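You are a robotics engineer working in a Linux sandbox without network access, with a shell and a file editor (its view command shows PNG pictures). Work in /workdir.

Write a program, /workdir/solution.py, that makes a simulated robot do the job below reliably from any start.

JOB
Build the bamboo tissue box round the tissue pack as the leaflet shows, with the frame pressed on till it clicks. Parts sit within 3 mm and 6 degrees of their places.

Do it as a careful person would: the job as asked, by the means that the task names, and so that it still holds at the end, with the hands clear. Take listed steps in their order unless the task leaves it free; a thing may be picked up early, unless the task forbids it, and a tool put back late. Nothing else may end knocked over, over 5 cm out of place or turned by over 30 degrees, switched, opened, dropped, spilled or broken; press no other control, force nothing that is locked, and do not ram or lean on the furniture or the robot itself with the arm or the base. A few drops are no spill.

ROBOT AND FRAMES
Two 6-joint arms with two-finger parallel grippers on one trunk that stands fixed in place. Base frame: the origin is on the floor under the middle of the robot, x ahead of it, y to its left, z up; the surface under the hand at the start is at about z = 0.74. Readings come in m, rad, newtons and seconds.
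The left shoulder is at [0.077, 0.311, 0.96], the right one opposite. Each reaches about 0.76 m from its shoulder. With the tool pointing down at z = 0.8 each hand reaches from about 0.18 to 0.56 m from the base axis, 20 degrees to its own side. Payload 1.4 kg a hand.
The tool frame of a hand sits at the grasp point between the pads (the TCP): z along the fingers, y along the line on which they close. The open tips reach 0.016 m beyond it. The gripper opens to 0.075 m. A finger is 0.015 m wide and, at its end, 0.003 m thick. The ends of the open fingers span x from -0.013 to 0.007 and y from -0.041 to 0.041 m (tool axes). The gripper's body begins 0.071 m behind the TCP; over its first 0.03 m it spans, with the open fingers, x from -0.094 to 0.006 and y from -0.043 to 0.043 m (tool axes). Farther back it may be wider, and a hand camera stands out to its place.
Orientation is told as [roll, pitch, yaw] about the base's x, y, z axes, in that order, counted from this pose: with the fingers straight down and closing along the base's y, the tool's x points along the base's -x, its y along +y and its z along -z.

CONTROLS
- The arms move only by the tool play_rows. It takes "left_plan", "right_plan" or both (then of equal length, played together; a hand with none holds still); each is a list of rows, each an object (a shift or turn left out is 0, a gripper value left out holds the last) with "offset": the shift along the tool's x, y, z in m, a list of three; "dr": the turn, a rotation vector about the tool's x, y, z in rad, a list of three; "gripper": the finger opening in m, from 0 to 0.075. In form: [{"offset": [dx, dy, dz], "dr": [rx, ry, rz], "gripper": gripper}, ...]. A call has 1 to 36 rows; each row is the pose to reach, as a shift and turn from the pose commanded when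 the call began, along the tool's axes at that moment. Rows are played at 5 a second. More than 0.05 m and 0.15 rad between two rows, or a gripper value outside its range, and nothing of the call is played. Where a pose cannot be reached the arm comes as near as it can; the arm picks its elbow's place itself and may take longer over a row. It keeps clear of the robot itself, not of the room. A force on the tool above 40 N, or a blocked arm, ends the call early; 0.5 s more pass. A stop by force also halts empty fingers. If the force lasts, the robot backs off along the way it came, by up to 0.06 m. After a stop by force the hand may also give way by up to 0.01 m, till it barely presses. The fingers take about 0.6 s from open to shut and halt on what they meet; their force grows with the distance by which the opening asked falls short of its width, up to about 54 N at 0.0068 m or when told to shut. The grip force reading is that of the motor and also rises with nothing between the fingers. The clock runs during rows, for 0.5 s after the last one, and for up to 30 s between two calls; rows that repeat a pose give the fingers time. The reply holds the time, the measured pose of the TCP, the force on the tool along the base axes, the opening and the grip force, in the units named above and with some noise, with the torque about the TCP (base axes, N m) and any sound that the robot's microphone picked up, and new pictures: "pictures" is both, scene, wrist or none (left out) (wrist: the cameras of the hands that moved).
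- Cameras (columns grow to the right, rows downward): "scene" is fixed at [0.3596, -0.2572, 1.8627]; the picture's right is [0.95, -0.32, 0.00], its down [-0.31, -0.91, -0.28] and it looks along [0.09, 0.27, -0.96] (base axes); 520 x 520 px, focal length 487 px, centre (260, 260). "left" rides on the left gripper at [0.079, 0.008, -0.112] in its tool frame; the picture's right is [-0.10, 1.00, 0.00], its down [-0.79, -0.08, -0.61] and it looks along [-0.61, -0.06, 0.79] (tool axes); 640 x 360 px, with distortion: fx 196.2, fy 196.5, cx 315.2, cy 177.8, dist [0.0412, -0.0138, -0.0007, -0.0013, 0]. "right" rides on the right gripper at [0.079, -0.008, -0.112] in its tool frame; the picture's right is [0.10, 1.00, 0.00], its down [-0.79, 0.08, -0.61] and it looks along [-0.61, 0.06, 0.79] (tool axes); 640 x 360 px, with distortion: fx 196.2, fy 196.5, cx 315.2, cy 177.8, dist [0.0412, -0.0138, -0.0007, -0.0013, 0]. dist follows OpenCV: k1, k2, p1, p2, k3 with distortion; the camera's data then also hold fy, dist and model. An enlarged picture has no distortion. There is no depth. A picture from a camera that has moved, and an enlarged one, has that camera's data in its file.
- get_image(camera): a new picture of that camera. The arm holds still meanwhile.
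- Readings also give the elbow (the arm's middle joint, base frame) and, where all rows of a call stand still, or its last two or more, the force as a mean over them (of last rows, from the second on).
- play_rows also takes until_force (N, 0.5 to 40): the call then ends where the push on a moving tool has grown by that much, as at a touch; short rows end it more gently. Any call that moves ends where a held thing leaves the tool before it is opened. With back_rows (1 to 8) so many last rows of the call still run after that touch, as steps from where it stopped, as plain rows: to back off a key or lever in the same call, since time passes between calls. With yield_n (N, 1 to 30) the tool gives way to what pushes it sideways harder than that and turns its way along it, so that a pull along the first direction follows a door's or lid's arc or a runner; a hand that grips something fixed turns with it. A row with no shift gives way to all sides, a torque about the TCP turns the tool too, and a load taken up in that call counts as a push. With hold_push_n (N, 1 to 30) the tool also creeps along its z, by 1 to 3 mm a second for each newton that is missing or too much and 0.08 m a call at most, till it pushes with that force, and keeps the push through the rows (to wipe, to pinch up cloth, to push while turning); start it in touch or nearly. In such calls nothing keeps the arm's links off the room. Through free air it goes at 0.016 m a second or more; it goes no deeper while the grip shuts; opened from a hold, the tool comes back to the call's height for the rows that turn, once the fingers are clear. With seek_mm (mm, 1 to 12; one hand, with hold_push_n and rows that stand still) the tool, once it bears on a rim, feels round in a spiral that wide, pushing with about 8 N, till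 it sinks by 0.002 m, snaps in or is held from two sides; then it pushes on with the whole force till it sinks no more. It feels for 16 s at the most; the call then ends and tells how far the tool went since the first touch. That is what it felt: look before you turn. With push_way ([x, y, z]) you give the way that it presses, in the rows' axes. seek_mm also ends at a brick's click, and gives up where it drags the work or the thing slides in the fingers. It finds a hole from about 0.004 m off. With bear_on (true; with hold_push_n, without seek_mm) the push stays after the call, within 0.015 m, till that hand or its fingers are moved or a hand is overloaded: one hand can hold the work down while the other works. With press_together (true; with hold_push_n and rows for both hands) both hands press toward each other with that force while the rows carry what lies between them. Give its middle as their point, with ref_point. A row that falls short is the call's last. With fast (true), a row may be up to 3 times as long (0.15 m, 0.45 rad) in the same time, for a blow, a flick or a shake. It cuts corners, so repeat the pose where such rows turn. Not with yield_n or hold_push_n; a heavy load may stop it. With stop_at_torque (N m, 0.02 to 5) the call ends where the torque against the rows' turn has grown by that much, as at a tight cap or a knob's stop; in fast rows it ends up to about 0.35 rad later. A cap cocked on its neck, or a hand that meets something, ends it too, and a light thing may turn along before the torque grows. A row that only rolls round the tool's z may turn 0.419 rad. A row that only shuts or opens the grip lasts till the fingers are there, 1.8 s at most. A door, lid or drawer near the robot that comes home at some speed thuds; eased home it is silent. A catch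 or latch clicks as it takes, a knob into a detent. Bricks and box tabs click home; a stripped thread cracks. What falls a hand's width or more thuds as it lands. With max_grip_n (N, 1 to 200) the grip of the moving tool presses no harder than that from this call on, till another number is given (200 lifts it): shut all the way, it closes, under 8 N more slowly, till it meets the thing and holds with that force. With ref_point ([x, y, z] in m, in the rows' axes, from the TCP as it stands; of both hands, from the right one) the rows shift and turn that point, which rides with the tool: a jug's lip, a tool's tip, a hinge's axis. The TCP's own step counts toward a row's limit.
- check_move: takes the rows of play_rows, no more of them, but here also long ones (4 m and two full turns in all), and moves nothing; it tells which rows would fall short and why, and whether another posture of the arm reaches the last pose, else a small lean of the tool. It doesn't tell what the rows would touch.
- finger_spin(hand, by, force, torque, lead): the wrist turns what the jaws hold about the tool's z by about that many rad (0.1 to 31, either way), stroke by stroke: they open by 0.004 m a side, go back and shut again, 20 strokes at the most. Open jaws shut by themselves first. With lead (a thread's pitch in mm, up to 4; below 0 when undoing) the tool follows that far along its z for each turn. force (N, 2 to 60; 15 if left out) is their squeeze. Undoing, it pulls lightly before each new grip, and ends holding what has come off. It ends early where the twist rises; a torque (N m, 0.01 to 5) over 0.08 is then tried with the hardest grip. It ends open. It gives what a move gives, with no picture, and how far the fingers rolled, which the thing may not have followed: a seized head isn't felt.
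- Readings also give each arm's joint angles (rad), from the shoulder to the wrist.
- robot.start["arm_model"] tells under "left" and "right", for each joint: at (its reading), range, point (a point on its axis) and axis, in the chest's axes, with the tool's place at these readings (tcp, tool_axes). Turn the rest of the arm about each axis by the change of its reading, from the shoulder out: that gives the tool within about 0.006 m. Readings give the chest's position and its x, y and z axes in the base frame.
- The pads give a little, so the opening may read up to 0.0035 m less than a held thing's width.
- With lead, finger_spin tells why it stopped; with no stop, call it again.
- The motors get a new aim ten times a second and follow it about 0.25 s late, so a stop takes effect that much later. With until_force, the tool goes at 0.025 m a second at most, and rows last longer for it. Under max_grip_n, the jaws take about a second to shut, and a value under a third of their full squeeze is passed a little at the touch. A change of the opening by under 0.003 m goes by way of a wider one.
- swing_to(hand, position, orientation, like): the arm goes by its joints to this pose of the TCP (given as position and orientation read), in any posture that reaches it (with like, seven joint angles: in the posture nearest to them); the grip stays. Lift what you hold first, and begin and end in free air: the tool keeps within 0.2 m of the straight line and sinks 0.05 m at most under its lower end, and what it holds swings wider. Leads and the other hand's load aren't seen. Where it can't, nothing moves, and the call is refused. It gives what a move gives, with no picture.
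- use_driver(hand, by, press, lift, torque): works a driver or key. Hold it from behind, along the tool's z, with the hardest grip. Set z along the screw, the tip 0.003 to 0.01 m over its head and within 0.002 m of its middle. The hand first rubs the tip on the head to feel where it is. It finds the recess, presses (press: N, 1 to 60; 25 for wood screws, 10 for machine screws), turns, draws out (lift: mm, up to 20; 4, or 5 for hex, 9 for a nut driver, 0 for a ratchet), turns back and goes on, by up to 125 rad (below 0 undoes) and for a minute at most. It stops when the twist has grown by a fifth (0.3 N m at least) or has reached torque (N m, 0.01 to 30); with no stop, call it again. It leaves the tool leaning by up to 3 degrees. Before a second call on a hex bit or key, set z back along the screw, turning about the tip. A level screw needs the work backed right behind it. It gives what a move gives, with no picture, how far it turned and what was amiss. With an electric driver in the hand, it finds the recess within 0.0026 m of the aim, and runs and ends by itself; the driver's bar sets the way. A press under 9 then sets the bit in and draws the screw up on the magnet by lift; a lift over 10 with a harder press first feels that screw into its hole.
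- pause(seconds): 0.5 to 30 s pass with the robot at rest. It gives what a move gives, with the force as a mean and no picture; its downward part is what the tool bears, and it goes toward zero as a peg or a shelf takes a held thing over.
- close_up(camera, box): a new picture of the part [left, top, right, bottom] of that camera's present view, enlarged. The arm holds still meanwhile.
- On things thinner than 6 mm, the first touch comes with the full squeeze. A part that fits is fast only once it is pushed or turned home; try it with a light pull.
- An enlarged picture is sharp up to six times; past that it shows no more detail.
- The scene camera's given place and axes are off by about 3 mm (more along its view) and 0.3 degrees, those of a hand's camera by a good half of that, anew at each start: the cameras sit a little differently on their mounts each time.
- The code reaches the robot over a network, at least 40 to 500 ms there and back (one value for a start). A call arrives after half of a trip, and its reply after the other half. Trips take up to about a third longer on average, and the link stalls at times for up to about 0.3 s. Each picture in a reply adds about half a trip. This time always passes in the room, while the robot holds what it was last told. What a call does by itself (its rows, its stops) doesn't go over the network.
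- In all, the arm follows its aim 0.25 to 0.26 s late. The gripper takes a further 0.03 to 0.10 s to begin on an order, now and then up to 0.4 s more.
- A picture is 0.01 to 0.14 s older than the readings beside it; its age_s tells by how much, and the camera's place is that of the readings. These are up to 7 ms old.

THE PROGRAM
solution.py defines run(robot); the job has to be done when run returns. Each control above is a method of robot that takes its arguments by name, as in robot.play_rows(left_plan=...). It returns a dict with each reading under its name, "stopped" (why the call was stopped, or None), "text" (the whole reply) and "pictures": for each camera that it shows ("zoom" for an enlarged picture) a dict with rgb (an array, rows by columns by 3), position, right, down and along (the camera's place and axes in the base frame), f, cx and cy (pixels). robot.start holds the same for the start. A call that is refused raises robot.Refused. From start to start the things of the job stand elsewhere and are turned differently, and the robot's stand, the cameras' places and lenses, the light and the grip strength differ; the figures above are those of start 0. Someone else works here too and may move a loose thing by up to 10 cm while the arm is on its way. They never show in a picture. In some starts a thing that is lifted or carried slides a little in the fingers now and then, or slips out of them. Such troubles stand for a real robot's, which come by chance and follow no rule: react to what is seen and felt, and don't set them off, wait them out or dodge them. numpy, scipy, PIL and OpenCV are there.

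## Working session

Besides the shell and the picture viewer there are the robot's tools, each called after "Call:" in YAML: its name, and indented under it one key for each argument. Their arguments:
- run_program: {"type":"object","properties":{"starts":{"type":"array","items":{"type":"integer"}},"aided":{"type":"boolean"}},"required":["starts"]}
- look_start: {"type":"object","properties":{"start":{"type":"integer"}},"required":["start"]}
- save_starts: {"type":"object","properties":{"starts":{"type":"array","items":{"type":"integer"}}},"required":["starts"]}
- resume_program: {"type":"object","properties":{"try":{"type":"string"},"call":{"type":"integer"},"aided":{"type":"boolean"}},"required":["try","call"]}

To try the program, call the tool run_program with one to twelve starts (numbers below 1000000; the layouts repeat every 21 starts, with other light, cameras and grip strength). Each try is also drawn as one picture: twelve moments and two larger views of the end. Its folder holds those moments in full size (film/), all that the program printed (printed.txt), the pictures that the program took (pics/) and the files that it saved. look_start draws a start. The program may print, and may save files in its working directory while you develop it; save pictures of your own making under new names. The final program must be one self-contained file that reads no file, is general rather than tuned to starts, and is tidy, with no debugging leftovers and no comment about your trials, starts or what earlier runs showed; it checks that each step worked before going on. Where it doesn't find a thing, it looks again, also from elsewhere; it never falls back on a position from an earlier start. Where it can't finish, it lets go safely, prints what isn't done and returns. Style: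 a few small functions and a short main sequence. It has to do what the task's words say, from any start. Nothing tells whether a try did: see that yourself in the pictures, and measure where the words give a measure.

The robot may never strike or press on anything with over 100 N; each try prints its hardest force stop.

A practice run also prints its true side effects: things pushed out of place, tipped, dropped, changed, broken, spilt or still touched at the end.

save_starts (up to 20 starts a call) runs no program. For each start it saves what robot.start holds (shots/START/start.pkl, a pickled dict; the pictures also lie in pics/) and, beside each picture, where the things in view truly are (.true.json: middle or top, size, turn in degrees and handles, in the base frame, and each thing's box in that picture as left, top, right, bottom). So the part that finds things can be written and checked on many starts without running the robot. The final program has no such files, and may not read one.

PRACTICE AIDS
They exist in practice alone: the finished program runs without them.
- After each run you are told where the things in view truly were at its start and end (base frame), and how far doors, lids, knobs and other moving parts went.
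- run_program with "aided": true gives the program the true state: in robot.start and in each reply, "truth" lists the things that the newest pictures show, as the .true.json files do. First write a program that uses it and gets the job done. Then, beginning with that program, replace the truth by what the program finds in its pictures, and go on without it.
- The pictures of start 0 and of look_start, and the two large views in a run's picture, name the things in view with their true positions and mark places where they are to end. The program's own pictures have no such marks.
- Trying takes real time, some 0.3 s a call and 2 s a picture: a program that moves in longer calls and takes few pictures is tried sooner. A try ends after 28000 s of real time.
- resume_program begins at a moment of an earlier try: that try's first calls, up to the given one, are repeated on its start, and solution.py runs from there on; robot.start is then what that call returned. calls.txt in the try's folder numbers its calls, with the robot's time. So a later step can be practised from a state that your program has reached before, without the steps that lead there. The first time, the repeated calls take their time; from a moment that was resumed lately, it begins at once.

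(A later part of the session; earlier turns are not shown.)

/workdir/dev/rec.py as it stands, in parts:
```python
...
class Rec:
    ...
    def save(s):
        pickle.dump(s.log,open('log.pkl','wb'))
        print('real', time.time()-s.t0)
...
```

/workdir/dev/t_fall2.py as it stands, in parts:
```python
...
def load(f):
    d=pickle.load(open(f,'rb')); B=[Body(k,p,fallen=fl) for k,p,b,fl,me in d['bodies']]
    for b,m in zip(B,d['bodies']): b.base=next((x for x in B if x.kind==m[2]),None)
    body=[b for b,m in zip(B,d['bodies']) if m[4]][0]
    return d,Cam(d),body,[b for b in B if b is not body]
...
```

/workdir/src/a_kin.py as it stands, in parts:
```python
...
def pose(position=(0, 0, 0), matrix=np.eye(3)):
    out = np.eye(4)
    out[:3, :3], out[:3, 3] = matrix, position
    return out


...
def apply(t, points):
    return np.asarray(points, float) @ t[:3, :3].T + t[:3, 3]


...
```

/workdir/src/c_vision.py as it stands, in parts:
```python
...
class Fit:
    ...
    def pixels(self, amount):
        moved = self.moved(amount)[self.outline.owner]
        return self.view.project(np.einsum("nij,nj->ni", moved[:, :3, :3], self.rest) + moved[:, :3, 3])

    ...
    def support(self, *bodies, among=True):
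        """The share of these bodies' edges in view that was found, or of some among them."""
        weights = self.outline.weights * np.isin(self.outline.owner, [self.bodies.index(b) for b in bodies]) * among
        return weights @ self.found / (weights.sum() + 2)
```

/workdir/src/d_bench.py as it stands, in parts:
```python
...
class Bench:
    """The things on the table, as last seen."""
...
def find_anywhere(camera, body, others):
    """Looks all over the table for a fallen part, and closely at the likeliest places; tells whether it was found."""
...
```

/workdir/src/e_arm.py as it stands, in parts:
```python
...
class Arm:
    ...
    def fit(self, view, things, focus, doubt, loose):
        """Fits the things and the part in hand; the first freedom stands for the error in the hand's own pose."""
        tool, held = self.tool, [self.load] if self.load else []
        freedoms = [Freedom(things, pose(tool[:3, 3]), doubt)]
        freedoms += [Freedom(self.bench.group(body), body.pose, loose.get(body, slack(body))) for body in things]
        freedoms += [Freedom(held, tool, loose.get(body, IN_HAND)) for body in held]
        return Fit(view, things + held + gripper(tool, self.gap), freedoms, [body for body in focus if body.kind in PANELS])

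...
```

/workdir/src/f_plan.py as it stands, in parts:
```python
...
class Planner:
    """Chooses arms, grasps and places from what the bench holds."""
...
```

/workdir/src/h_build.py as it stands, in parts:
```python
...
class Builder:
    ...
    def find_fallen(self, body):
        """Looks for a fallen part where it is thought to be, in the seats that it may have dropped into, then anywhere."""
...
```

```bash
cd /workdir && cat src/e_arm.py; cat dev/e18.py; cat dev/dbg.py
```

```text
# ---------------------------------------------------------------- an arm that learns where its hand truly is

CRUISE = TABLE + 0.128
PLATFORM = np.array([0.17, 0.48, 0.865])
WIDE_OPEN = 0.075
ERROR_SPREAD = np.r_[[0.025] * 3, [0.05] * 3, [0.012] * 3, 0.006, 0.015, 0.002, [0.002] * 3, [0.008] * 3]
MODEL_NOISE = np.diag([0.0013] * 3 + [0.006] * 3) ** 2
OUTERMOST = np.vstack([HOUSING, blades(WIDE_OPEN)])
OUTERMOST = OUTERMOST[ConvexHull(OUTERMOST).vertices]
STICKING = np.array([0.0007] * 3 + [0.002] * 3)
IN_HAND = np.array([0.0006, 0.0003, 0.0004, 0.006, 0.012, 0.006])
SLID, PUSHED = np.array([0.004, 0.0003, 0.004, 0.006, 0.06, 0.006]), np.array([0.012, 0.012, 0, 0, 0, 0.15])
PARKS = {"back": (0.01, 0.58, 0.97), "aside": (0.19, 0.67, 0.95), "laden": (0.29, 0.47, 0.93)}


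def read_pose(reply, hand):
    return pose(reply[hand + "_position"], Rotation.from_euler("xyz", reply[hand + "_orientation"]).as_matrix() @ DOWN)


def tool_at(position, yaw=0.0, tilt=0.0, lean=0.0):
    """A tool pose from fingers-down: tilted about the closing line, leant across it, then turned."""
    return pose(position, rot(Z * yaw) @ rot(X * lean) @ rot(-Y * tilt) @ DOWN)


class Arm:
    """Poses given to an arm are true ones; it converts them with a model of its errors fitted to its pictures."""

    def __init__(self, robot, bench, hand):
        self.robot, self.bench, self.hand = robot, bench, hand
        self.reading = self.command = read_pose(robot.start, hand)
        self.lens = robot.start["pictures"][hand]
        self.mount = inv(self.reading) @ camera_pose(self.lens)
        self.gap, self.force, self.heard = WIDE_OPEN, np.zeros(3), ""
        self.load, self.grasp, self.grip, self.first_grip = None, None, None, None
        self.lag, self.adrift, self.parked, self.view = np.zeros(6), True, None, None
        self.shots, self.residue, self.covariance = [], np.zeros(6), np.diag(ERROR_SPREAD ** 2)
        self.set_errors(np.zeros(len(ERROR_SPREAD)))

    # the model: offsets of the joints, a shift that the joints share, a lean of the shoulder, an offset of the tool

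    def set_errors(self, errors):
        shoulder = pose(SHOULDER[self.hand])
        self.errors = errors
        self.root = shoulder @ pose(matrix=rot(errors[9:12])) @ inv(shoulder)
        self.end = nudged(np.eye(4), errors[12:])

    def model(self, q):
        """The tool's pose at these readings, and how it changes with the errors."""
        shares = joint_shares(self.hand, q)
        tool, points, axes = chain(self.hand, q + self.errors[:6] + shares @ self.errors[6:9])
        tool = self.root @ tool @ self.end
        joints = twists(tool, apply(self.root, points), axes @ self.root[:3, :3].T)
        own_axes = np.kron(np.eye(2), tool[:3, :3].T)
        return tool, np.vstack([joints, shares.T @ joints, twists(tool, SHOULDER[self.hand], np.eye(3)), own_axes]).T

    def learn(self, reading, tool, noise):
        q = inverse(self.hand, reading)[0]
        self.shots.append((q, tool, inv(MODEL_NOISE + noise)))
        for _ in range(2):
            information, pull = np.diag(ERROR_SPREAD ** -2.0), -self.errors / ERROR_SPREAD ** 2
            for angles, seen, weight in self.shots:
                expected, rates = self.model(angles)
                information = information + rates.T @ weight @ rates
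                pull = pull + rates.T @ weight @ gap_between(seen, expected)
            self.covariance = inv(information)
            self.set_errors(self.errors + self.covariance @ pull)
        self.residue = gap_between(tool, self.model(q)[0])

    def true(self, reading):
        return nudged(self.model(inverse(self.hand, reading)[0])[0], self.residue)

    @property
    def tool(self):
        return self.true(self.reading)

    def joints(self, tool, rounds=0):
        """The readings for a tool pose, refined in rounds, and the room left: in rad at the joints' ends, in dm of reach."""
        bare, shift = inv(self.root) @ nudged(tool, -self.residue) @ inv(self.end), self.errors[6:9]
        out = tool[:3, 3] - SHOULDER[self.hand]
        gain = shift[:2] @ out[:2] / norm(out[:2])
        q, spare = inverse(self.hand, shifted(bare, -shift), abs(gain))
        q = q - self.errors[:6]
        for _ in range(rounds):
            q = inverse(self.hand, bare, abs(gain) - gain)[0] - self.errors[:6] - joint_shares(self.hand, q) @ shift
        return q, min((q - Q_LOW).min(), (Q_HIGH - q).min(), 10 * (spare - 0.001))

    def room(self, tool):
        """The room left at a pose; none if the hand would meet the platform or the arm's own foot."""
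        q, room = self.joints(tool)
        if room < -0.02 or tool[0, 3] > 0.38:
            return room
        points = apply(forward(self.hand, q), OUTERMOST)
        foot = norm(points[:, :2] - SHOULDER[self.hand][:2], axis=1) < 0.09
        return -1.0 if foot.any() or (np.abs(points) < PLATFORM).all(axis=1).any() else room

    # free space

    def fits(self, tool, gap, relief):
        """Whether the hand and the forearm keep clear of the things at this pose."""
        if not (relief.clears(apply(tool, blades(gap))) and relief.clears(apply(tool, HOUSING), wide=True)):
            return False
        elbow, wrist, hand = chain(self.hand, inverse(self.hand, tool)[0])[1][2:5]
        spine = np.vstack([np.linspace(wrist, hand, 4), np.linspace(wrist, (wrist + elbow) / 2, 6)])
        return relief.clears((spine[:, None] + LINK).reshape(-1, 3), wide=True)

    def within_reach(self, tool, room=0.03):
        """This pose, drawn toward the shoulder or away from it as far as needed."""
        inward = (SHOULDER[self.hand] - tool[:3, 3]) * (1, 1, 0)
        inward *= math.copysign(1 / norm(inward), norm(inward) - 0.38)
        return next((t for t in (shifted(tool, inward * d) for d in np.arange(0, 0.2, 0.005)) if self.room(t) > room), None)

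    def way_up(self, tool, cargo, righting=0.0):
        """Poses that raise the hand, and these points riding with it, above everything on the table; each may right it by a share."""
        rise = CRUISE - apply(tool, np.vstack([OUTERMOST, cargo]))[:, 2].min()
        poses = [tool]
        for _ in range(math.ceil(rise / 0.015)):
            poses.append(self.within_reach(nudged(poses[-1], np.r_[Z * 0.015, righting * np.cross(Z, poses[-1][:3, 2])]), 0.0))
            if poses[-1] is None:
                return None
        return poses

    def cargo(self):
        return apply(self.grip, np.vstack(self.load.shape.corners)) if self.load else np.zeros((0, 3))

    # moving

    def note(self, reply):
        self.reading, self.gap = read_pose(reply, self.hand), reply[self.hand + "_finger_gap"]
        self.force = np.array(reply.get(self.hand + "_mean force", reply[self.hand + "_force"]))
        self.heard += " ".join(line for line in reply["text"].splitlines() if line.startswith("heard"))
        if self.load:
            self.load.pose = self.tool @ self.grip
        return reply

    def closed_on(self, grasp):
        return max(0.001, grasp.width - 0.006) < self.gap < grasp.width + 0.004

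    def check_hold(self):
        if self.load and not self.closed_on(self.grasp):
            body, self.load = self.load, None
            self.bench.drop(body)
            self.set_gap(self.grasp.gap)
            raise Trouble(f"the {body.kind} slipped out")

    def play(self, readings, gap=None, **options):
        """Plays poses as they are read; tells why it stopped, if it did."""
        self.parked = None
        for first in range(0, len(readings), 36):
            way = [self.command] + readings[first:first + 36]
            steps = [inv(self.command) @ reading for reading in way[1:]]
            rows = [{"offset": step[:3, 3].tolist(), "dr": rotvec(step).tolist()} for step in steps]
            if gap is not None:
                rows[0]["gripper"] = float(gap)
            reply = self.note(self.robot.play_rows(**{self.hand + "_plan": rows}, **options))
            self.command = way[-1]
            if "is now the measured one" in reply["text"]:
                self.command, self.adrift = self.reading, True
            elif reply["stopped"] or "out of reach" in reply["text"]:
                passed = [t for pair in zip(way, way[1:]) for t in between(*pair, 0.0005, 0.005)]
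                self.command, self.adrift = min(passed, key=lambda t: norm(gap_between(t, self.reading) / STICKING)), True
            self.check_hold()
            if reply["stopped"]:
                return reply["stopped"]
        return None

    def follow(self, poses, pace=0.04, rest=0, gap=None, **options):
        readings = [self.command]
        for tool in poses:
            q, room = self.joints(tool, 4)
            if room < -0.1:
                raise Trouble("the way is out of reach")
            readings += between(readings[-1], forward(self.hand, np.clip(q, Q_LOW, Q_HIGH)), pace, 0.14)
        return self.play(readings[1:] + readings[-1:] * rest, gap, **options)

    def line(self, goal, pace=0.02, **options):
        return self.follow(between(self.true(self.command), goal, pace), **options)

    def note_lag(self):
        """Notes, in free air, how far the hand hangs off its command, leaving out what is mere sticking."""
        lag = gap_between(self.true(self.command), self.tool)
        self.lag = lag - np.clip(lag, -STICKING, STICKING)

    def steer(self, goal, pace=0.004, **options):
        return self.line(nudged(goal, self.lag), pace, **options)

    def feel(self, goal, force):
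        """Steers on till something holds the hand; a stop from which it gets on again was mere friction."""
        for _ in range(4):
            start = self.reading
            if not self.steer(goal, until_force=force):
                return True
            if norm(self.reading[:3, 3] - start[:3, 3]) < 0.002:
                break
        return False

    def set_gap(self, gap, **options):
        self.play([self.command], gap, **options)

    def settle(self, reading):
        """Commands a pose outright, in free air, so that the command is known again."""
        angles = Rotation.from_matrix(reading[:3, :3] @ DOWN).as_euler("xyz")
        self.note(self.robot.swing_to(hand=self.hand, position=reading[:3, 3].tolist(), orientation=angles.tolist()))
        self.command, self.adrift = reading, False

    def travel(self, goal, gap=None):
        """Goes up, across above everything, and down to the goal."""
        tool, cargo = self.true(self.command), self.cargo()
        up, down = (self.way_up(end, cargo) or self.way_up(end, cargo, 0.08) for end in (tool, goal))
        if not (up and down):
            raise Trouble("no way up")
        start, end = self.joints(up[-1], 4)[0], self.joints(down[-1], 4)[0]
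        count = math.ceil((np.abs(end - start).max() + np.abs(end - start).sum()) / 0.24)
        across = [nudged(self.model(q)[0], self.residue) for q in np.linspace(start, end, count + 1)[1:-1]]
        across = [(self.way_up(tool, cargo) or [tool])[-1] for tool in across]
        rise, onward = up[2::2] + up[-1:], across + down[-1:] + down[-3:0:-2] + [goal, goal]
        if gap is None or len(up) == 1:
            stopped = self.follow(rise + onward, gap=gap)
        else:
            stopped = self.follow(rise) or self.follow(onward, gap=gap)
        if stopped:
            raise Trouble(stopped)
        if self.adrift:
            self.settle(self.command)
        self.note_lag()

    def park(self, place="back"):
        position = np.array(PARKS["laden" if self.load else place]) * (1, SIDE[self.hand], 1)
        out = position - SHOULDER[self.hand]
        if self.parked != place:
            self.travel(tool_at(position, math.atan2(out[1], out[0])))
            self.parked = place

    # looking

    def overview(self):
        return self.picture(apply(self.tool @ self.mount, [Z]), 640)

    def picture(self, points, least=160):
        """An enlarged view of these points, taken at rest."""
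        self.note(self.robot.pause(seconds=0.5))
        self.check_hold()
        local = apply(inv(self.tool @ self.mount), points)
        pixels = self.lens["f"] * local[:, :2] / np.maximum(local[:, 2:], 0.02) + (self.lens["cx"], self.lens["cy"])
        box = box_round(np.vstack([pixels - 20, pixels + 20]), np.array([640, 360]), least, 16 / 9)
        picture = self.robot.close_up(camera=self.hand, box=box)["pictures"]["zoom"]
        self.given = inv(self.reading) @ camera_pose(picture)  # DEBUG
        return View(picture, self.tool @ self.mount)

    def find_fingers(self):
        """Finds where the camera sits on the hand, from the fingertips in its picture."""
        view = self.picture(apply(self.tool, [(0, -0.045, 0.01), (0, 0.045, 0.01)]), 150)
        hand = gripper(self.tool, WIDE_OPEN)
        fit = Fit(view, hand, [Freedom(hand, self.tool, (0.0025, 0.0025, 0.0025, 0, 0, 0))])
        print("fingers", self.hand, round(fit.support(*hand), 2), fit.amount * 2.5, mm(gap_between(self.given, self.mount)))  # DEBUG
        if fit.support(*hand) < 0.6:
            return False
        offset = inv(self.tool) @ fit.motions()[0] @ self.tool
        self.mount = inv(offset) @ self.mount
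        self.shots = [(q, seen @ offset, weight) for q, seen, weight in self.shots]
        return True

    def fit(self, view, things, focus, doubt, loose):
        """Fits the things and the part in hand; the first freedom stands for the error in the hand's own pose."""
        tool, held = self.tool, [self.load] if self.load else []
        freedoms = [Freedom(things, pose(tool[:3, 3]), doubt)]
        freedoms += [Freedom(self.bench.group(body), body.pose, loose.get(body, slack(body))) for body in things]
        freedoms += [Freedom(held, tool, loose.get(body, IN_HAND)) for body in held]
        return Fit(view, things + held + gripper(tool, self.gap), freedoms, [body for body in focus if body.kind in PANELS])

    def look(self, *focus, loose=(), least=320):
        """Fits the things in view to a picture of the focus; tells whether each of the focus was found."""
        view = self.picture(np.vstack([body.points() for body in focus]), least)
        tool, rates, loose = self.tool, self.model(inverse(self.hand, self.reading)[0])[1], dict(loose)
        in_view = [body.base or body for body in self.bench.bodies if body in focus or view.inside(view.project(body.points()), -30).any()]
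        things = [body for body in self.bench.without(self.load) if (body.base or body) in in_view]
        things.sort(key=lambda body: body.base is not None)
        doubt = np.linalg.cholesky(rates @ self.covariance @ rates.T + MODEL_NOISE)
        if self.load:
            self.load.pose = tool @ self.first_grip
        fit = self.fit(view, things, focus, doubt, loose)
        for body in [body for body in focus if not body.base and not body.fallen and body not in loose]:
            group = self.bench.group(body)
            for spread, enough in ((SLID, 1.0), (3 * SLID, 0.55)) if body is self.load else ((PUSHED, 0.8),):
                if fit.support(*group) > enough:
                    break
                wider = {**loose, body: spread}
                other = self.fit(view, things, focus, doubt, wider)
                print("   wide", body.kind, round(fit.support(*group), 2), round(other.support(*group), 2), round(other.score - fit.score, 1), mm(gap_between(inv(tool) @ other.pose_of(body), inv(tool) @ body.pose)))  # DEBUG
                risen = body is self.load and body.kind not in PANELS and other.pose_of(body)[2, 3] > fit.pose_of(body)[2, 3]
                if other.support(*group) > fit.support(*group) + (0.3 if risen else 0.1) and other.score > fit.score + 3:
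                    print("SHIFTED", body.kind)  # DEBUG
                    fit, loose = other, wider
        record(self, fit, focus)  # DEBUG
        needed = [0.3 if body is self.load else 0.62 if loose.get(body) is PUSHED else 0.45 for body in focus]
        if any(fit.support(*self.bench.group(body)) < share for body, share in zip(focus, needed)):
            return False
        back = inv(fit.motions()[0])
        found = [body for body in things if body in focus or not body.base and fit.support(*self.bench.group(body)) > 0.45]
        for body, at in [(body, back @ fit.pose_of(body)) for body in found]:
            self.bench.shift(body, at)
            if body.fallen and body in focus:
                self.bench.rest(body, body.points().mean(axis=0) - view.camera[:3, 3])
        if things:
            self.learn(self.reading, back @ tool, doubt @ inv(fit.information)[:6, :6] @ doubt.T)
        if self.load:
            self.grip = inv(tool) @ fit.pose_of(self.load)
            self.first_grip = self.grip if self.load in loose else self.first_grip
            self.load.pose = self.tool @ self.grip
        self.view, view.camera = view, self.tool @ self.mount
        return True

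    def calibrate(self):
        """Looks at the nearest things in several postures."""
        shoulder, fingers = SHOULDER[self.hand], False
        things = self.bench.all("stand", "rack", "board", "frame") or self.bench.bodies
        things = sorted(things, key=lambda body: norm(body.pose[:3, 3] - shoulder))[:2]
        postures = ((0, 0, 0), (1.4, 0, 0), (1.2, 0.2, -0.4), (0, 0.4, 0), (-1.4, 0, 0), (0.3, 0, 0), (-0.6, 0.2, 0))
        for (roll, tilt, lean), thing in zip(postures, itertools.cycle(things)):
            way = thing.pose[:3, 3] - shoulder
            tool = tool_at((0, 0, 0), math.atan2(way[1], way[0]) + roll * SIDE[self.hand], tilt, lean * SIDE[self.hand])
            camera = tool @ self.mount
            aim = camera[:3, 3] + camera[:3, 2] * (camera[2, 3] + 0.17) / -camera[2, 2]
            tool = shifted(tool, thing.pose[:3, 3] - aim)
            tool = self.within_reach(shifted(tool, X * max(0.0, 0.22 - tool[0, 3])), 0.15)
            if tool is None:
                continue
            self.travel(tool, gap=WIDE_OPEN)
            fingers = fingers or self.find_fingers()
            self.look(thing, least=480)
            if fingers and len(self.shots) >= 5:
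                return
        if len(self.shots) < 3:
            raise Trouble(f"the {self.hand} hand's camera does not find the kit")


def run(robot):
    builder = Builder(robot)
    steps = [("find the kit", builder.find_kit), ("lay the floor board", builder.lay_board)]
    steps += [(kind, functools.partial(builder.fit, kind)) for kind in ("pack","post","post","post","post")]
    try:
        while steps:
            builder.attempt(steps[0][1])
            del steps[0]
    except Trouble as trouble:
        print(f"Stopped, as {trouble}. Not done: {', '.join(name for name, _ in steps)}.")
    for step in (builder.withdraw, builder.put_back_holders, builder.withdraw):
        try:
            builder.attempt(step)
        except Trouble as trouble:
            print(f"Not tidied up, as {trouble}.")

_play=Arm.play; RNG=[None]; DONE=set(); VIEWS=[]; NF=[0]
def play(self,readings,gap=None,**o):
    b=self.load
    if b and b.kind=='post' and len(readings)>12 and id(b) not in DONE and not self.grasp.lying and b.pose[2,3]<TABLE+.05:
        DONE.add(id(b))
        k=int(RNG[0].choice([0,0,1,2,3,4,5,6,8,10])); print('DROP',b.kind,k)
        steps=[inv(self.command)@r for r in readings[:k+1]]
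        rows=[{"offset":s[:3,3].tolist(),"dr":rotvec(s).tolist()} for s in steps]; rows[k]['gripper']=float(self.grasp.gap)
        self.note(self.robot.play_rows(**{self.hand+'_plan':rows})); self.command=readings[k]
        return _play(self,[self.command],0.045)
    return _play(self,readings,gap,**o)
Arm.play=play
_pic=Overhead.picture
def pic(self,points):
    v=_pic(self,points); VIEWS.append(v); return v
Overhead.picture=pic
_ff=Builder.find_fallen
def ff(self,body):
    del VIEWS[:]; before=[(b.kind,b.pose,b.base.kind if b.base else None,b.fallen,b is body) for b in self.bench.bodies]
    r=_ff(self,body); tr=None
    if body.kind=='post' and self.robot.truth:
        T=[t for t in self.truth0 if t['name']=='grooved post']
        T=[(min(norm(apply(b.pose,Z*.0365)-t['centre']) for b in self.bench.all('post') if b is not body),k) for k,t in enumerate(T)],T
        d,k=max(T[0]); tr=T[1][k]
        self.overhead.picture(np.array(tr['centre'])+.04*np.array([X,-X,Y,-Y]))
        NF[0]+=1
        print('FALL',NF[0],r,'true',np.array(tr['centre'])*1000,'tilt',tr['tilt'],'sep',round(d*1000),'err',(apply(body.pose,Z*.0365)-tr['centre'])*1000//1,'from drop',round(norm((apply([b[1] for b in before if b[4]][0],Z*.0365)-tr['centre'])[:2])*1000))
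        pk=lambda v:dict(rgb=v.rgb,f=v.f,centre=v.centre,camera=v.camera)
        pickle.dump(dict(bodies=before,truth=tr,first=pk(self.overhead.first),view=pk(self.overhead.view),zooms=[pk(v) for v in VIEWS]),open(f'fall{NF[0]:02d}.pkl','wb'))
    return r
Builder.find_fallen=ff
_ov=Overhead.overview
def ov(self):
    v=_ov(self); Builder.truth0=self.robot.truth; return v
Overhead.overview=ov
_run0=run
def run(robot):
    RNG[0]=np.random.default_rng(int(robot.start['pictures']['scene']['rgb'].astype(np.int64).sum()))
    _run0(robot)

import pickle, time, builtins, traceback
from PIL import Image
np.set_printoptions(precision=2,suppress=True,linewidth=200)
OUT=open('out.txt','w'); NLOOK=[0]; DUMP=True; T0=time.time()
def print(*a): builtins.print(*a,file=OUT,flush=True)
def drawfit(fit,s=1.5):
    im=cv2.resize(fit.view.rgb,None,fx=s,fy=s,interpolation=cv2.INTER_CUBIC)
    if len(fit.rest)==0: return im
    for p in fit.pixels(fit.amount*0): cv2.circle(im,tuple(((p+.5)*s-.5).round().astype(int)),0,(255,255,0),-1)
    for p,f in zip(fit.pixels(fit.amount),fit.found):
        cv2.circle(im,tuple((((p+.5)*s-.5)*16).round().astype(int)),14,(0,0,255) if f>.5 else (255,0,0),-1,cv2.LINE_AA,4)
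    return im
def mm(t): return np.r_[t[:3]*1000,np.degrees(t[3:])].round(1)
def record(arm,fit,focus):
    NLOOK[0]+=1; Image.fromarray(drawfit(fit)).save(f'look{NLOOK[0]:03d}.jpg',quality=88)
    if DUMP: pickle.dump(dict(rgb=fit.view.rgb,f=fit.view.f,centre=fit.view.centre,camera=fit.view.camera,bodies=[(b.kind,fit.pose_of(b),b is arm.load,b.base.kind if b.base else None) for b in fit.bodies],gap=arm.gap,tool=arm.tool,hand=arm.hand),open(f'look{NLOOK[0]:03d}.pkl','wb'))
    T=arm.tool; back=inv(fit.motions()[0])
    s=f'  look{NLOOK[0]:03d} {arm.hand[0]} tool {mm(gap_between(back@T,T))}'
    for b in focus: s+=f' | {b.kind} {fit.support(b):.2f}/{fit.outline.weights[fit.outline.owner==fit.bodies.index(b)].sum():.0f} {mm(gap_between((np.eye(4) if b is arm.load else back)@fit.pose_of(b),b.pose))}'
    if arm.load and getattr(arm.robot,'truth',None):
        c=[t for t in arm.robot.truth if KIND.get(t['name'])==arm.load.kind]
        if c:
            pts=np.vstack(arm.load.shape.corners); mid=(pts.min(0)*(arm.load.kind=='post')+pts.max(0))/2*Z
            t=min(c,key=lambda t:norm(np.array(t['centre'])-arm.load.pose[:3,3]-mid))
            s+=f" || inhand true {(apply(inv(back@T),np.array(t['centre']))*1000).round(1)} est {(apply(inv(T)@fit.pose_of(arm.load),mid)*1000).round(1)} tilt {t['tilt']}"
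    print(s)
KIND={'floor board':'board','grooved post':'post','short panel':'short','long panel':'long','tissue pack':'pack','press plate':'plate','slotted lid':'lid','box frame':'frame','post stand':'stand','panel rack':'rack'}
class Rec:
    def __init__(s, robot): s.r=robot; s.start=robot.start; s.Refused=robot.Refused; s.n=0; s.truth=None
    def __getattr__(s, name):
        def f(**k):
            s.n+=1; r=getattr(s.r,name)(**k)
            if 'truth' in r: s.truth=r['truth']
            if name=='get_image': Image.fromarray(r['pictures']['scene']['rgb']).save(f'scene{s.n}.png') if 'scene' in r['pictures'] else 0; pickle.dump(r['pictures'],open(f'scene{s.n}.pkl','wb'))
            if name=='get_image' and s.truth and s.n>30: print('TRUTH',' '.join(f"{KIND[t['name']]}{np.array(t['centre'])*1000//1}y{t['yaw']}t{t['tilt']}".replace('.','') for t in s.truth if t['name'] in KIND))
            if name=='pause' and 'heard' in r['text']: print(r['text'])
            if name in('play_rows','swing_to'):
                h=k.get('hand') or ('left' if 'left_plan' in k else 'right')
                ex=[l for l in r['text'].split('\n') if not l.startswith(('left_','right_','time','chest','left joints','right joints'))]
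                print(f"    #{s.n} t{r['time']} {name[:5]} {h[0]} n{len(k.get(h+'_plan',[]))}",{a:b for a,b in k.items() if a not in('left_plan','right_plan','hand','position','orientation')} or '',r[h+'_position'],'F',r[h+'_force'],'gap',r[h+'_finger_gap'],r[h+'_gripper_force'],ex or '')
            return r
        return f
_run=run
def run(robot):
    try: _run(Rec(robot))
    except BaseException: print(traceback.format_exc()); builtins.print(traceback.format_exc()[-600:])
    print('real',round(time.time()-T0),'cpu',round(time.process_time()))
```

```bash
cd /workdir && cat src/c_vision.py
```

```text
# ---------------------------------------------------------------- pictures


def ramp(value, low, high):
    return np.clip((value - low) / (high - low), 0, 1)


def sample(image, pixels):
    grid = np.ascontiguousarray(pixels.reshape(-1, pixels.shape[-2], 2), np.float32)
    out = cv2.remap(image, grid, None, cv2.INTER_LINEAR, borderMode=cv2.BORDER_REPLICATE)
    return out.reshape(pixels.shape[:-1] + image.shape[2:])


def shades(colours, pixels):
    """Samples of a picture's colours; white in the shade may look green or grey, and beyond the bare table anything may lie."""
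    out = sample(colours, pixels)
    out[..., WHITE] += 0.35 * (out[..., GREEN] + out[..., GREY])
    return np.concatenate([out, np.maximum(out[..., GREEN, None], 0.6)], axis=-1)


def on_table(origin, rays, extent):
    """Whether each ray meets the table within this extent about the middle of the work."""
    ground = origin + rays * (TABLE - origin[2]) / np.minimum(rays[:, 2:], -1e-6)
    return (np.abs(ground[:, :2] - (0.47, 0)) < extent).all(axis=1)


class View:
    """A picture with its camera, and how much each pixel looks like table, wood, white or gripper."""

    def __init__(self, picture, camera=None):
        self.rgb, self.f, self.centre = picture["rgb"], picture["f"], np.array([picture["cx"], picture["cy"]]) - 0.5
        self.camera = camera_pose(picture) if camera is None else camera
        self.size = np.array(self.rgb.shape[1::-1])
        self.smooth = cv2.GaussianBlur(self.rgb.astype(np.float32), (0, 0), 0.7)
        self.tint = np.log((self.smooth + 3) / (self.table_colour() + 3)).astype(np.float32)
        red, green, blue = self.tint.transpose(2, 0, 1)
        wood = ramp(red - blue, 0.14, 0.3) * ramp(self.smooth[..., 2], 250, 220)
        table = ramp(green - (red + blue) / 2, -0.13, -0.07) * (1 - wood)
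        white = (1 - wood) * ramp(blue, 0.1, 0.35) * (1 - table * ramp(blue, 0.6, 0.4))
        self.colours = np.dstack([table * (1 - white), wood, white, (1 - wood) * (1 - table) * (1 - white)]).astype(np.float32)

    def table_colour(self):
        """The middle colour of what is green on the table, however warm or cold the camera's cast."""
        pixels = 4 * np.indices(self.size // 4).reshape(2, -1).T
        colours = self.smooth[pixels[:, 1], pixels[:, 0]]
        red, green, blue = np.log(colours + 1).T
        bare = (2 * green - red - blue > 0.22) & (np.abs(red - blue) < 0.45) & (colours[:, 1] > 30)
        bare &= on_table(self.camera[:3, 3], self.rays(pixels), (0.5, 0.7))
        return np.median(colours[bare], axis=0) if bare.mean() > 0.02 else np.array([95.0, 116.0, 96.0])

    def project(self, points):
        local = (points - self.camera[:3, 3]) @ self.camera[:3, :3]
        return self.centre + self.f * local[..., :2] / np.maximum(local[..., 2:], 1e-3)

    def rays(self, pixels):
        return np.c_[(pixels - self.centre) / self.f, np.ones(len(pixels))] @ self.camera[:3, :3].T

    def slopes(self, points):
        """Pixels moved per metre moved, for each point."""
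        local = (points - self.camera[:3, 3]) @ self.camera[:3, :3]
        axes = self.camera[:3, :3].T
        return self.f * (axes[:2] - local[:, :2, None] / local[:, 2:, None] * axes[2]) / local[:, 2:, None]

    def inside(self, pixels, border=3):
        return ((pixels > border) & (pixels < self.size - 1 - border)).all(axis=-1)


def camera_pose(picture):
    axes = np.c_[picture["right"], picture["down"], picture["along"]]
    return pose(picture["position"], Rotation.from_matrix(axes).as_matrix())


def cast(origin, rays, bodies):
    """How far along each ray the first body lies, and that body's colour."""
    nearest, colour = np.full(len(rays), np.inf), np.where(on_table(origin, rays, (0.28, 0.55)), GREEN, BEYOND)
    for body in bodies:
        start, ways = apply(inv(body.pose), origin), rays @ body.pose[:3, :3]
        for planes in body.shape.solids:
            speed = ways @ planes[:, :3].T + 1e-12
            reach = -(planes[:, :3] @ start + planes[:, 3] + 0.0001) / speed
            enter = np.where(speed < 0, reach, -np.inf).max(axis=1)
            hit = (enter < np.where(speed > 0, reach, np.inf).min(axis=1)) & (enter > 0) & (enter < nearest)
            nearest[hit], colour[hit] = enter[hit], body.shape.colour
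    return nearest, colour


class Outline:
    """The points on the bodies' edges that a camera should see, with the colour due on either side."""

    def __init__(self, view, bodies):
        eye = view.camera[:3, 3]
        rows = []
        for index, body in enumerate(bodies):
            edges = body.shape.edges
            towards = apply(inv(body.pose), eye) - edges[:, :3]
            towards /= norm(towards, axis=1)[:, None]
            one, other = (towards * edges[:, 6:9]).sum(axis=1), (towards * edges[:, 9:12]).sum(axis=1)
            edges = edges[np.where(edges[:, 13] > 0, one * other < 0, np.maximum(one, other) > 0.02)]
            rows.append(np.c_[apply(body.pose, edges[:, :3]), edges[:, 3:6] @ body.pose[:3, :3].T, edges[:, 12],
                              np.full(len(edges), index)])
        rows = np.vstack(rows)
        rows = rows[((rows[:, :3] - eye) @ view.camera[:3, 2] > 0.03) & view.inside(view.project(rows[:, :3]))]
        sight = rows[:, :3] - eye
        rows = rows[cast(eye, sight, bodies)[0] > 1 - 0.002 / norm(sight, axis=1)]
        pixels = view.project(rows[:, :3])
        along = np.einsum("nij,nj->ni", view.slopes(rows[:, :3]), rows[:, 3:6]) * rows[:, 6:7]
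        spacing = norm(along, axis=1) + 1e-9
        along /= spacing[:, None]
        normals = along[:, ::-1] * (-1, 1)
        sides = np.stack([cast(eye, view.rays(pixels + s * normals), bodies)[1] for s in (-2.5, 2.5)], axis=1)
        own = np.array([body.shape.colour for body in bodies])[rows[:, 7].astype(int)]
        bare = np.isin(sides, (GREEN, BEYOND)).sum(axis=1)
        keep = np.where(own == GREY, bare == 1, (sides != GREY).all(axis=1) & (bare < 2))
        self.points, self.owner, self.sides = rows[keep, :3], rows[keep, 7].astype(int), sides[keep]
        self.along, self.normals = along[keep], normals[keep]
        faint = (self.sides[:, 0] == self.sides[:, 1]) | (self.sides == BEYOND).any(axis=1)
        self.weights = np.minimum(spacing[keep] / 6, 1) * np.where(faint, 0.6, 1)


def edge_candidates(view, outline, pixels, reach):
    """Offsets of the picture's edges across each outline point, and how well each of them fits it."""
    steps = np.arange(-reach - 3, reach + 4)
    lines = pixels[:, None] + steps[:, None] * outline.normals[:, None]
    profile = sum(sample(view.smooth, lines + shift * outline.along[:, None]) for shift in (-1.5, 0, 1.5)) / 3
    change = norm(profile[:, 2:] - profile[:, :-2], axis=2)
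    before, peak, after = change[:, 1:-3], change[:, 2:-2], change[:, 3:-1]
    offsets = steps[3:-3] + np.clip((after - before) / (2 * (2 * peak - before - after) + 1e-6), -0.5, 0.5)
    strength = ramp(peak / (profile[:, 3:-3].sum(axis=2) / 3 + 20), 0.035, 0.14) * (peak >= before) * (peak > after)
    colours, rows = shades(view.colours, lines), np.arange(len(pixels))
    low, high = colours[rows, :, outline.sides[:, 0]], colours[rows, :, outline.sides[:, 1]]
    match = np.maximum(low[:, :-6], low[:, 1:-5]) * np.maximum(high[:, 6:], high[:, 5:-1])
    return offsets, strength * (0.08 + 0.92 * match) * view.inside(pixels)[:, None]


class Freedom:
    """A way in which some bodies may lie off their assumed place: a spread of shifts and turns about a frame."""

    def __init__(self, bodies, frame, spread):
        spread = np.asarray(spread, float)
        self.bodies, self.frame = bodies, frame
        self.spread = spread if spread.ndim == 2 else np.diag(spread)[:, spread > 0]

    def motion(self, amount):
        twist = self.spread @ amount
        return self.frame @ pose(twist[:3], rot(twist[3:])) @ inv(self.frame)

    def rates(self, points):
        axes = self.frame[:3, :3]
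        turns = np.cross((axes @ self.spread[3:]).T, (points - self.frame[:3, 3])[:, None])
        return axes @ self.spread[:3] + turns.transpose(0, 2, 1)


class Fit:
    """Moves bodies within their freedoms till their edges lie on those of the picture."""

    def __init__(self, view, bodies, freedoms, focus=()):
        self.view, self.bodies, self.freedoms = view, bodies, freedoms
        self.cuts = np.cumsum([0] + [f.spread.shape[1] for f in freedoms])
        self.amount, self.score = np.zeros(self.cuts[-1]), 0.0
        self.information = np.eye(len(self.amount))
        self.look_from(self.amount)
        if len(self.outline.points) > 8:
            trials = [self.refine(start, scales) for start, scales in self.starts()]
            best = max(trials, key=lambda trial: trial[1])[0]
            for freedom, first, last in zip(freedoms, self.cuts, self.cuts[1:]):
                if len(freedom.bodies) == 1 and freedom.bodies[0] in focus:
                    trials += [self.refine(start, (2, 1.5, 1)) for start in self.leaps(best, slice(first, last))]
                    best = max(trials, key=lambda trial: trial[1])[0]
            self.look_from(best)
            if len(self.outline.points) > 8:
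                self.amount, self.score = self.refine(best, (1.5, 1, 0.8, 0.7, 0.7))

    def motions(self, amount=None):
        amount = self.amount if amount is None else amount
        return [f.motion(amount[a:b]) for f, a, b in zip(self.freedoms, self.cuts, self.cuts[1:])]

    def moved(self, amount):
        """The whole motion of each body; freedoms that are listed later act first."""
        out = [np.eye(4) for _ in self.bodies]
        for freedom, motion in zip(self.freedoms, self.motions(amount)):
            out = [t @ motion if body in freedom.bodies else t for t, body in zip(out, self.bodies)]
        return np.array(out)

    def pose_of(self, body):
        return self.moved(self.amount)[self.bodies.index(body)] @ body.pose

    def look_from(self, amount):
        moved = self.moved(amount)
        line = self.outline = Outline(self.view, [Body(b.kind, t @ b.pose, shape=b.shape) for t, b in zip(moved, self.bodies)])
        back = inv(moved)[line.owner]
        self.rest = np.einsum("nij,nj->ni", back[:, :3, :3], line.points) + back[:, :3, 3]
        rates = [f.rates(self.rest) * np.array([b in f.bodies for b in self.bodies])[line.owner, None, None]
                 for f in self.freedoms]
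        self.rates = self.view.slopes(line.points) @ np.concatenate(rates, axis=2)
        self.found = np.zeros(len(line.points))

    def pixels(self, amount):
        moved = self.moved(amount)[self.outline.owner]
        return self.view.project(np.einsum("nij,nj->ni", moved[:, :3, :3], self.rest) + moved[:, :3, 3])

    def starts(self):
        """Guesses to refine: the assumed place and, if that is vague, the places where the colours agree best."""
        line = self.outline
        vague = np.percentile(norm(np.einsum("ni,nik->nk", line.normals, self.rates), axis=1), 75)
        out = [(self.amount, (3, 2, 1.5, 1))]
        border = np.flatnonzero(line.sides[:, 0] != line.sides[:, 1])
        if vague < 2 or len(border) < 10:
            return out
        border = border[::max(1, len(border) // 200)]
        random, pixels = np.random.default_rng(0), self.pixels(self.amount)[border]
        guesses, step = np.zeros((1, len(self.amount))), 1.3 * (np.abs(self.rates[border]).max(axis=(0, 1)) > vague / 4)
        for blur in (vague / 3, vague / 6, vague / 12):
            colours = cv2.GaussianBlur(self.view.colours, (0, 0), max(1.0, blur))
            guesses = guesses[random.integers(len(guesses), size=1500)] + step * random.normal(size=(1500, len(self.amount)))
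            moved = pixels + np.einsum("nik,gk->gni", self.rates[border], guesses)
            apart = max(2.0, blur) * line.normals[border]
            change = shades(colours, moved + apart) - shades(colours, moved - apart)
            rows = np.arange(len(border))
            agree = (change[:, rows, line.sides[border, 1]] - change[:, rows, line.sides[border, 0]]) @ line.weights[border]
            order = np.argsort(0.3 * (guesses ** 2).sum(axis=1) - agree)
            guesses, step = guesses[order[:25]], step / 3.5
        return out + [(guess, (4, 3, 2, 1.5, 1)) for guess in guesses[[0, 4, 12]]]

    def leaps(self, amount, own, reach=45):
        """Guesses at one freedom that put the most points on edges, even on edges too far off to pull them."""
        line, random = self.outline, np.random.default_rng(0)
        rates = np.einsum("ni,nik->nk", line.normals, self.rates[..., own])
        points, vague = np.flatnonzero(rates.any(axis=1)), np.abs(rates).max(axis=0) > 2
        fits = np.minimum(2 * edge_candidates(self.view, line, self.pixels(amount), reach)[1], 1)
        fits = cv2.dilate(fits, np.ones((1, 3))) + cv2.dilate(fits, np.ones((1, 5)))
        guesses = np.tile(amount, (6000, 1))
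        guesses[:, own] = np.where(vague, 1.5 * random.normal(size=(6000, len(vague))), amount[own])
        steps = np.clip(((guesses - amount)[:, own] @ rates[points].T).round().astype(int), -reach, reach)
        order = np.argsort((guesses ** 2).sum(axis=1) - fits[points, steps + reach] @ line.weights[points])
        return guesses[order[[0, 1, 3, 8]]] if vague.any() else []

    def refine(self, amount, scales):
        line = self.outline
        rates = np.einsum("ni,nik->nk", line.normals, self.rates)
        for scale in scales:
            offsets, fits = edge_candidates(self.view, line, self.pixels(amount), int(2.5 * scale) + 1)
            start = amount
            for _ in range(4):
                near = fits * np.exp(-0.5 * ((offsets - (rates @ (amount - start))[:, None]) / scale) ** 2)
                total = near.sum(axis=1)
                weights = line.weights * total / (total + 0.15) / max(scale, 1) ** 2
                wanted = (near * offsets).sum(axis=1) / (total + 1e-9)
                self.information = (rates.T * weights) @ rates + np.eye(len(amount))
                amount = start + np.linalg.solve(self.information, rates.T @ (weights * wanted) - start)
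        self.found = np.minimum(2 * (fits * np.exp(-0.5 * ((offsets - (rates @ (amount - start))[:, None]) / 1.2) ** 2)).max(axis=1), 1)
        return amount, line.weights @ self.found - 0.5 * amount @ amount

    def support(self, *bodies, among=True):
        """The share of these bodies' edges in view that was found, or of some among them."""
        weights = self.outline.weights * np.isin(self.outline.owner, [self.bodies.index(b) for b in bodies]) * among
        return weights @ self.found / (weights.sum() + 2)
```

```bash
cd /workdir && export OMP_NUM_THREADS=1 OPENBLAS_NUM_THREADS=1 && cat dev/replay.py && cat > dev/t_fall4.py <<'EOF'
import sys; A=sys.argv[1:]; del sys.argv[1:]
exec(open('dev/t_fall2.py').read())
def print(*a):
    if 'anywhere' in str(a[0]): builtins.print(*a)
for f in A:
    d,cam,body,others=load(f'runs/{f}.pkl'); c=np.array(d['truth']['centre'])
    builtins.print(f,c*1000,d['truth']['tilt'],'drop',body.pose[:3,3]*1000)
    b=Builder.__new__(Builder); b.bench=Bench(); b.bench.bodies=others+[body]; b.overhead=cam; b.arms=[]; b.planner=Planner(b.bench,[])
    r=b.find_fallen(body); builtins.print(f,r,((apply(body.pose,Z*.0365)-c)*1000).round(),round(math.degrees(math.acos(min(1,body.pose[2,2])))))
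EOF
(python3 dev/t_fall4.py 035_start0/fall04 035_start1/fall02 > /tmp/o1 & python3 dev/t_fall4.py 035_start4/fall02 035_start6/fall05 > /tmp/o2; wait; cat /tmp/o1 /tmp/o2)
```

```text
exec(open('dev/lib.py').read())
def mm(t): return np.r_[t[:3]*1000,np.degrees(t[3:])].round(2)
def loadlook(fn):
    d=pickle.load(open(fn,'rb'))
    v=View(dict(rgb=d['rgb'],f=d['f'],cx=d['centre'][0]+.5,cy=d['centre'][1]+.5),d['camera'])
    B=[Body(k,p,shape=SHAPES.get(k,SHAPES['post'])) for k,p,h,b in d['bodies'] if k not in('finger','palm')]
    meta=[x for x in d['bodies'] if x[0] not in('finger','palm')]
    for b,m in zip(B,meta):
        b.base=next((x for x in B if x.kind==m[3]),None)
    held=[b for b,m in zip(B,meta) if m[2]]
    return d,v,B,held,gripper(d['tool'],d['gap'])
035_start0/fall04 [370.  88. 786.] 0 drop [363.676  80.583 750.   ]
   anywhere post 36.1 0.68 [303.75  -41.467 775.911] False
   anywhere post 21.2 0.39 [374.386  89.961 749.098] True
   anywhere post 19.0 0.34 [322.09  -57.173 773.254] False
   anywhere post 15.8 0.28 [375.982 118.565 744.201] False
   anywhere post 15.0 0.45 [288.286 -66.962 787.651] False
035_start0/fall04 True [ -41. -102.  -14.] 90
035_start1/fall02 [410. 195. 761.] 109 drop [455.716 185.264 768.   ]
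   anywhere post 31.1 0.68 [377.715 204.429 750.911] False
   anywhere post 14.1 0.65 [446.477 194.7   745.811] False
   anywhere post 11.9 0.42 [472.115 194.864 768.633] False
   anywhere post 11.8 0.69 [358.301 -11.311 768.436] False
   anywhere post 9.2 0.21 [420.234 188.093 751.345] True
035_start1/fall02 True [ -78. -232.    5.] 90
035_start4/fall02 [461. 307. 750.] 90 drop [508.016 286.729 750.   ]
   anywhere post 85.8 0.62 [489.876 321.479 747.791] False
   anywhere post 41.6 0.35 [463.542 301.695 745.944] True
   anywhere post 39.1 0.31 [446.229 285.902 753.878] True
   anywhere post 27.1 0.31 [302.074 -62.386 765.383] False
   anywhere post 26.2 0.46 [440.615 281.846 749.7  ] True
035_start4/fall02 False [ 47. -20.  37.] 0
035_start6/fall05 [445. 262. 796.] 12 drop [440.924 265.981 768.   ]
   anywhere post 17.2 0.59 [349.553 -16.205 779.553] False
   anywhere post 11.9 0.4 [446.363 280.756 759.584] False
   anywhere post 9.6 0.39 [333.139 -40.694 772.472] False
   anywhere post 9.3 0.41 [447.695 240.257 773.011] False
   anywhere post 8.6 0.44 [440.213 262.859 766.26 ] True
035_start6/fall05 False [-4.  4.  9.] 0
```

```bash
cd /workdir && export OMP_NUM_THREADS=1 OPENBLAS_NUM_THREADS=1 && python3 dev/t_fall2.py 035_start0/fall04 035_start1/fall02 035_start4/fall02 035_start6/fall05
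```

```text
035_start0/fall04 [0.37  0.088 0.786] 0
   35.9 False [ -39. -107.  -16.]
   20.6 True [ 2. -9. 20.]
   19.9 False [538. -75. -16.]
   17.8 False [524. -81. -16.]
   16.2 False [  1. -10. -16.]
   14.6 False [ -26. -100.  -16.]
   14.6 False [ -55. -125.  -16.]
035_start1/fall02 [0.41  0.195 0.761] 109
   25.0 False [-0.  0.  9.]
   21.8 False [ 443. -383.    9.]
   17.8 False [ 438. -184.    9.]
   17.8 False [ 450. -163.    9.]
   17.3 True [ 418. -171.   46.]
   16.7 False [ 426. -378.    9.]
   14.7 True [ 417. -355.   45.]
035_start4/fall02 [0.461 0.307 0.75 ] 90
   57.7 False [ -5. -16.  20.]
   41.8 True [  0. -17.  56.]
   28.5 False [-135. -343.   20.]
   26.1 False [331. -57.  20.]
   21.2 False [ 366. -256.   20.]
   20.5 False [ 349. -255.   20.]
   19.9 True [313. -55.  56.]
035_start6/fall05 [0.445 0.262 0.796] 12
   18.0 False [-118. -305.  -26.]
   16.8 False [ 431. -331.  -26.]
   16.8 False [ 402. -134.  -26.]
   15.0 True [ 384. -146.   10.]
   15.0 True [ 386. -129.   10.]
   14.2 False [ 416. -337.  -26.]
   14.0 False [ 447. -345.  -26.]
```

View /tmp/a.jpg

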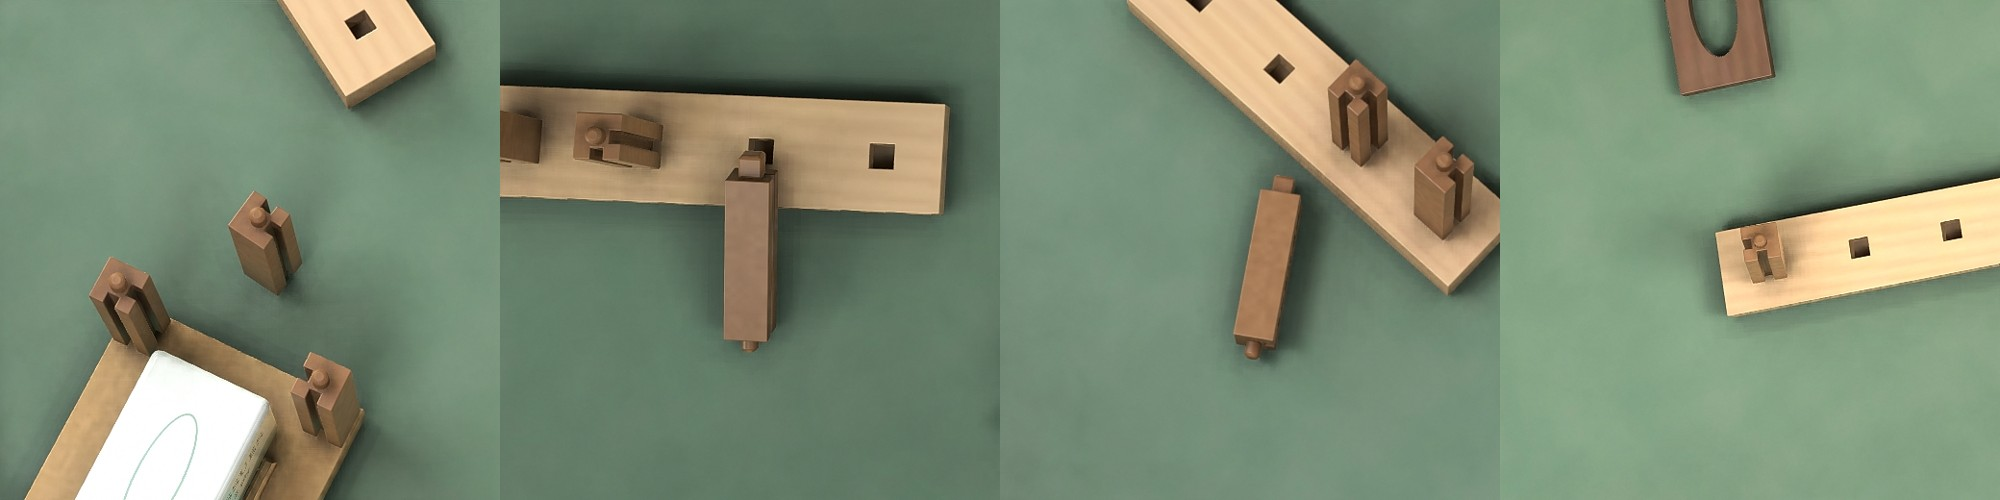

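```bash
cd /workdir && export OMP_NUM_THREADS=1 OPENBLAS_NUM_THREADS=1 && cat > dev/t_fall5.py <<'EOF'
import sys; A=sys.argv[1:]; del sys.argv[1:]
exec(open('dev/t_fall2.py').read())
def print(*a):
    if 'anywhere' in str(a[0]) or 'find_at' in str(a[0]): builtins.print(str(a)[:200]); MARK.append(len(FITS))
def drawfit(fit,s=1.5):
    im=cv2.resize(fit.view.rgb,None,fx=s,fy=s,interpolation=cv2.INTER_CUBIC)
    own=fit.outline.owner==0
    for p in fit.pixels(fit.amount*0)[own]: cv2.circle(im,tuple(((p+.5)*s-.5).round().astype(int)),1,(255,255,0),-1)
    for p,f in zip(fit.pixels(fit.amount),fit.found):
        cv2.circle(im,tuple((((p+.5)*s-.5)*16).round().astype(int)),20,(0,0,255) if f>.5 else (255,0,0),-1,cv2.LINE_AA,4)
    return im
FITS=[];MARK=[]
_F=Fit
class Fit(_F):
    def __init__(s,*a):
        super().__init__(*a)
        if len(s.freedoms)==1: FITS.append(s)
ims=[]
for f in A:
    f,k=f.split(':'); del FITS[:],MARK[:]; MARK.append(0)
    d,cam,body,others=load(f'runs/{f}.pkl'); c=np.array(d['truth']['centre'])
    builtins.print(f,c*1000,d['truth']['tilt'],'drop',body.pose[:3,3]*1000)
    r=find_anywhere(cam,body,others); k=int(k)
    best=max(FITS[MARK[k]:MARK[k+1]],key=lambda t:t.support(t.bodies[0]))
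    builtins.print(best.view.f,best.support(best.bodies[0]))
    ims.append(Image.fromarray(drawfit(best)).resize((660,660)))
o=Image.new('RGB',(660*len(ims),660))
for i,m in enumerate(ims): o.paste(m,(660*i,0))
o.save('/tmp/a.jpg',quality=90)
EOF
python3 dev/t_fall5.py 035_start0/fall04:1 035_start0/fall04:0 035_start4/fall02:0
```

```text
035_start0/fall04 [370.  88. 786.] 0 drop [363.676  80.583 750.   ]
('   anywhere', 'post', 36.1, np.float64(0.68), array([303.75 , -41.467, 775.911]), np.False_)
('   anywhere', 'post', 21.2, np.float64(0.39), array([374.386,  89.961, 749.098]), np.True_)
('   anywhere', 'post', 19.0, np.float64(0.34), array([322.09 , -57.173, 773.254]), np.False_)
('   anywhere', 'post', 15.8, np.float64(0.28), array([375.982, 118.565, 744.201]), np.False_)
('   anywhere', 'post', 15.0, np.float64(0.45), array([288.286, -66.962, 787.651]), np.False_)
2610.2 0.3874907710193323
035_start0/fall04 [370.  88. 786.] 0 drop [363.676  80.583 750.   ]
('   anywhere', 'post', 36.1, np.float64(0.68), array([303.75 , -41.467, 775.911]), np.False_)
('   anywhere', 'post', 21.2, np.float64(0.39), array([374.386,  89.961, 749.098]), np.True_)
('   anywhere', 'post', 19.0, np.float64(0.34), array([322.09 , -57.173, 773.254]), np.False_)
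('   anywhere', 'post', 15.8, np.float64(0.28), array([375.982, 118.565, 744.201]), np.False_)
('   anywhere', 'post', 15.0, np.float64(0.45), array([288.286, -66.962, 787.651]), np.False_)
2583.5 0.6838163599527785
035_start4/fall02 [461. 307. 750.] 90 drop [508.016 286.729 750.   ]
('   anywhere', 'post', 85.8, np.float64(0.62), array([489.876, 321.479, 747.791]), np.False_)
('   anywhere', 'post', 41.6, np.float64(0.35), array([463.542, 301.695, 745.944]), np.True_)
('   anywhere', 'post', 39.1, np.float64(0.31), array([446.229, 285.902, 753.878]), np.True_)
('   anywhere', 'post', 27.1, np.float64(0.31), array([302.074, -62.386, 765.383]), np.False_)
('   anywhere', 'post', 26.2, np.float64(0.46), array([440.615, 281.846, 749.7  ]), np.True_)
2586.6 0.7296076423410162
```

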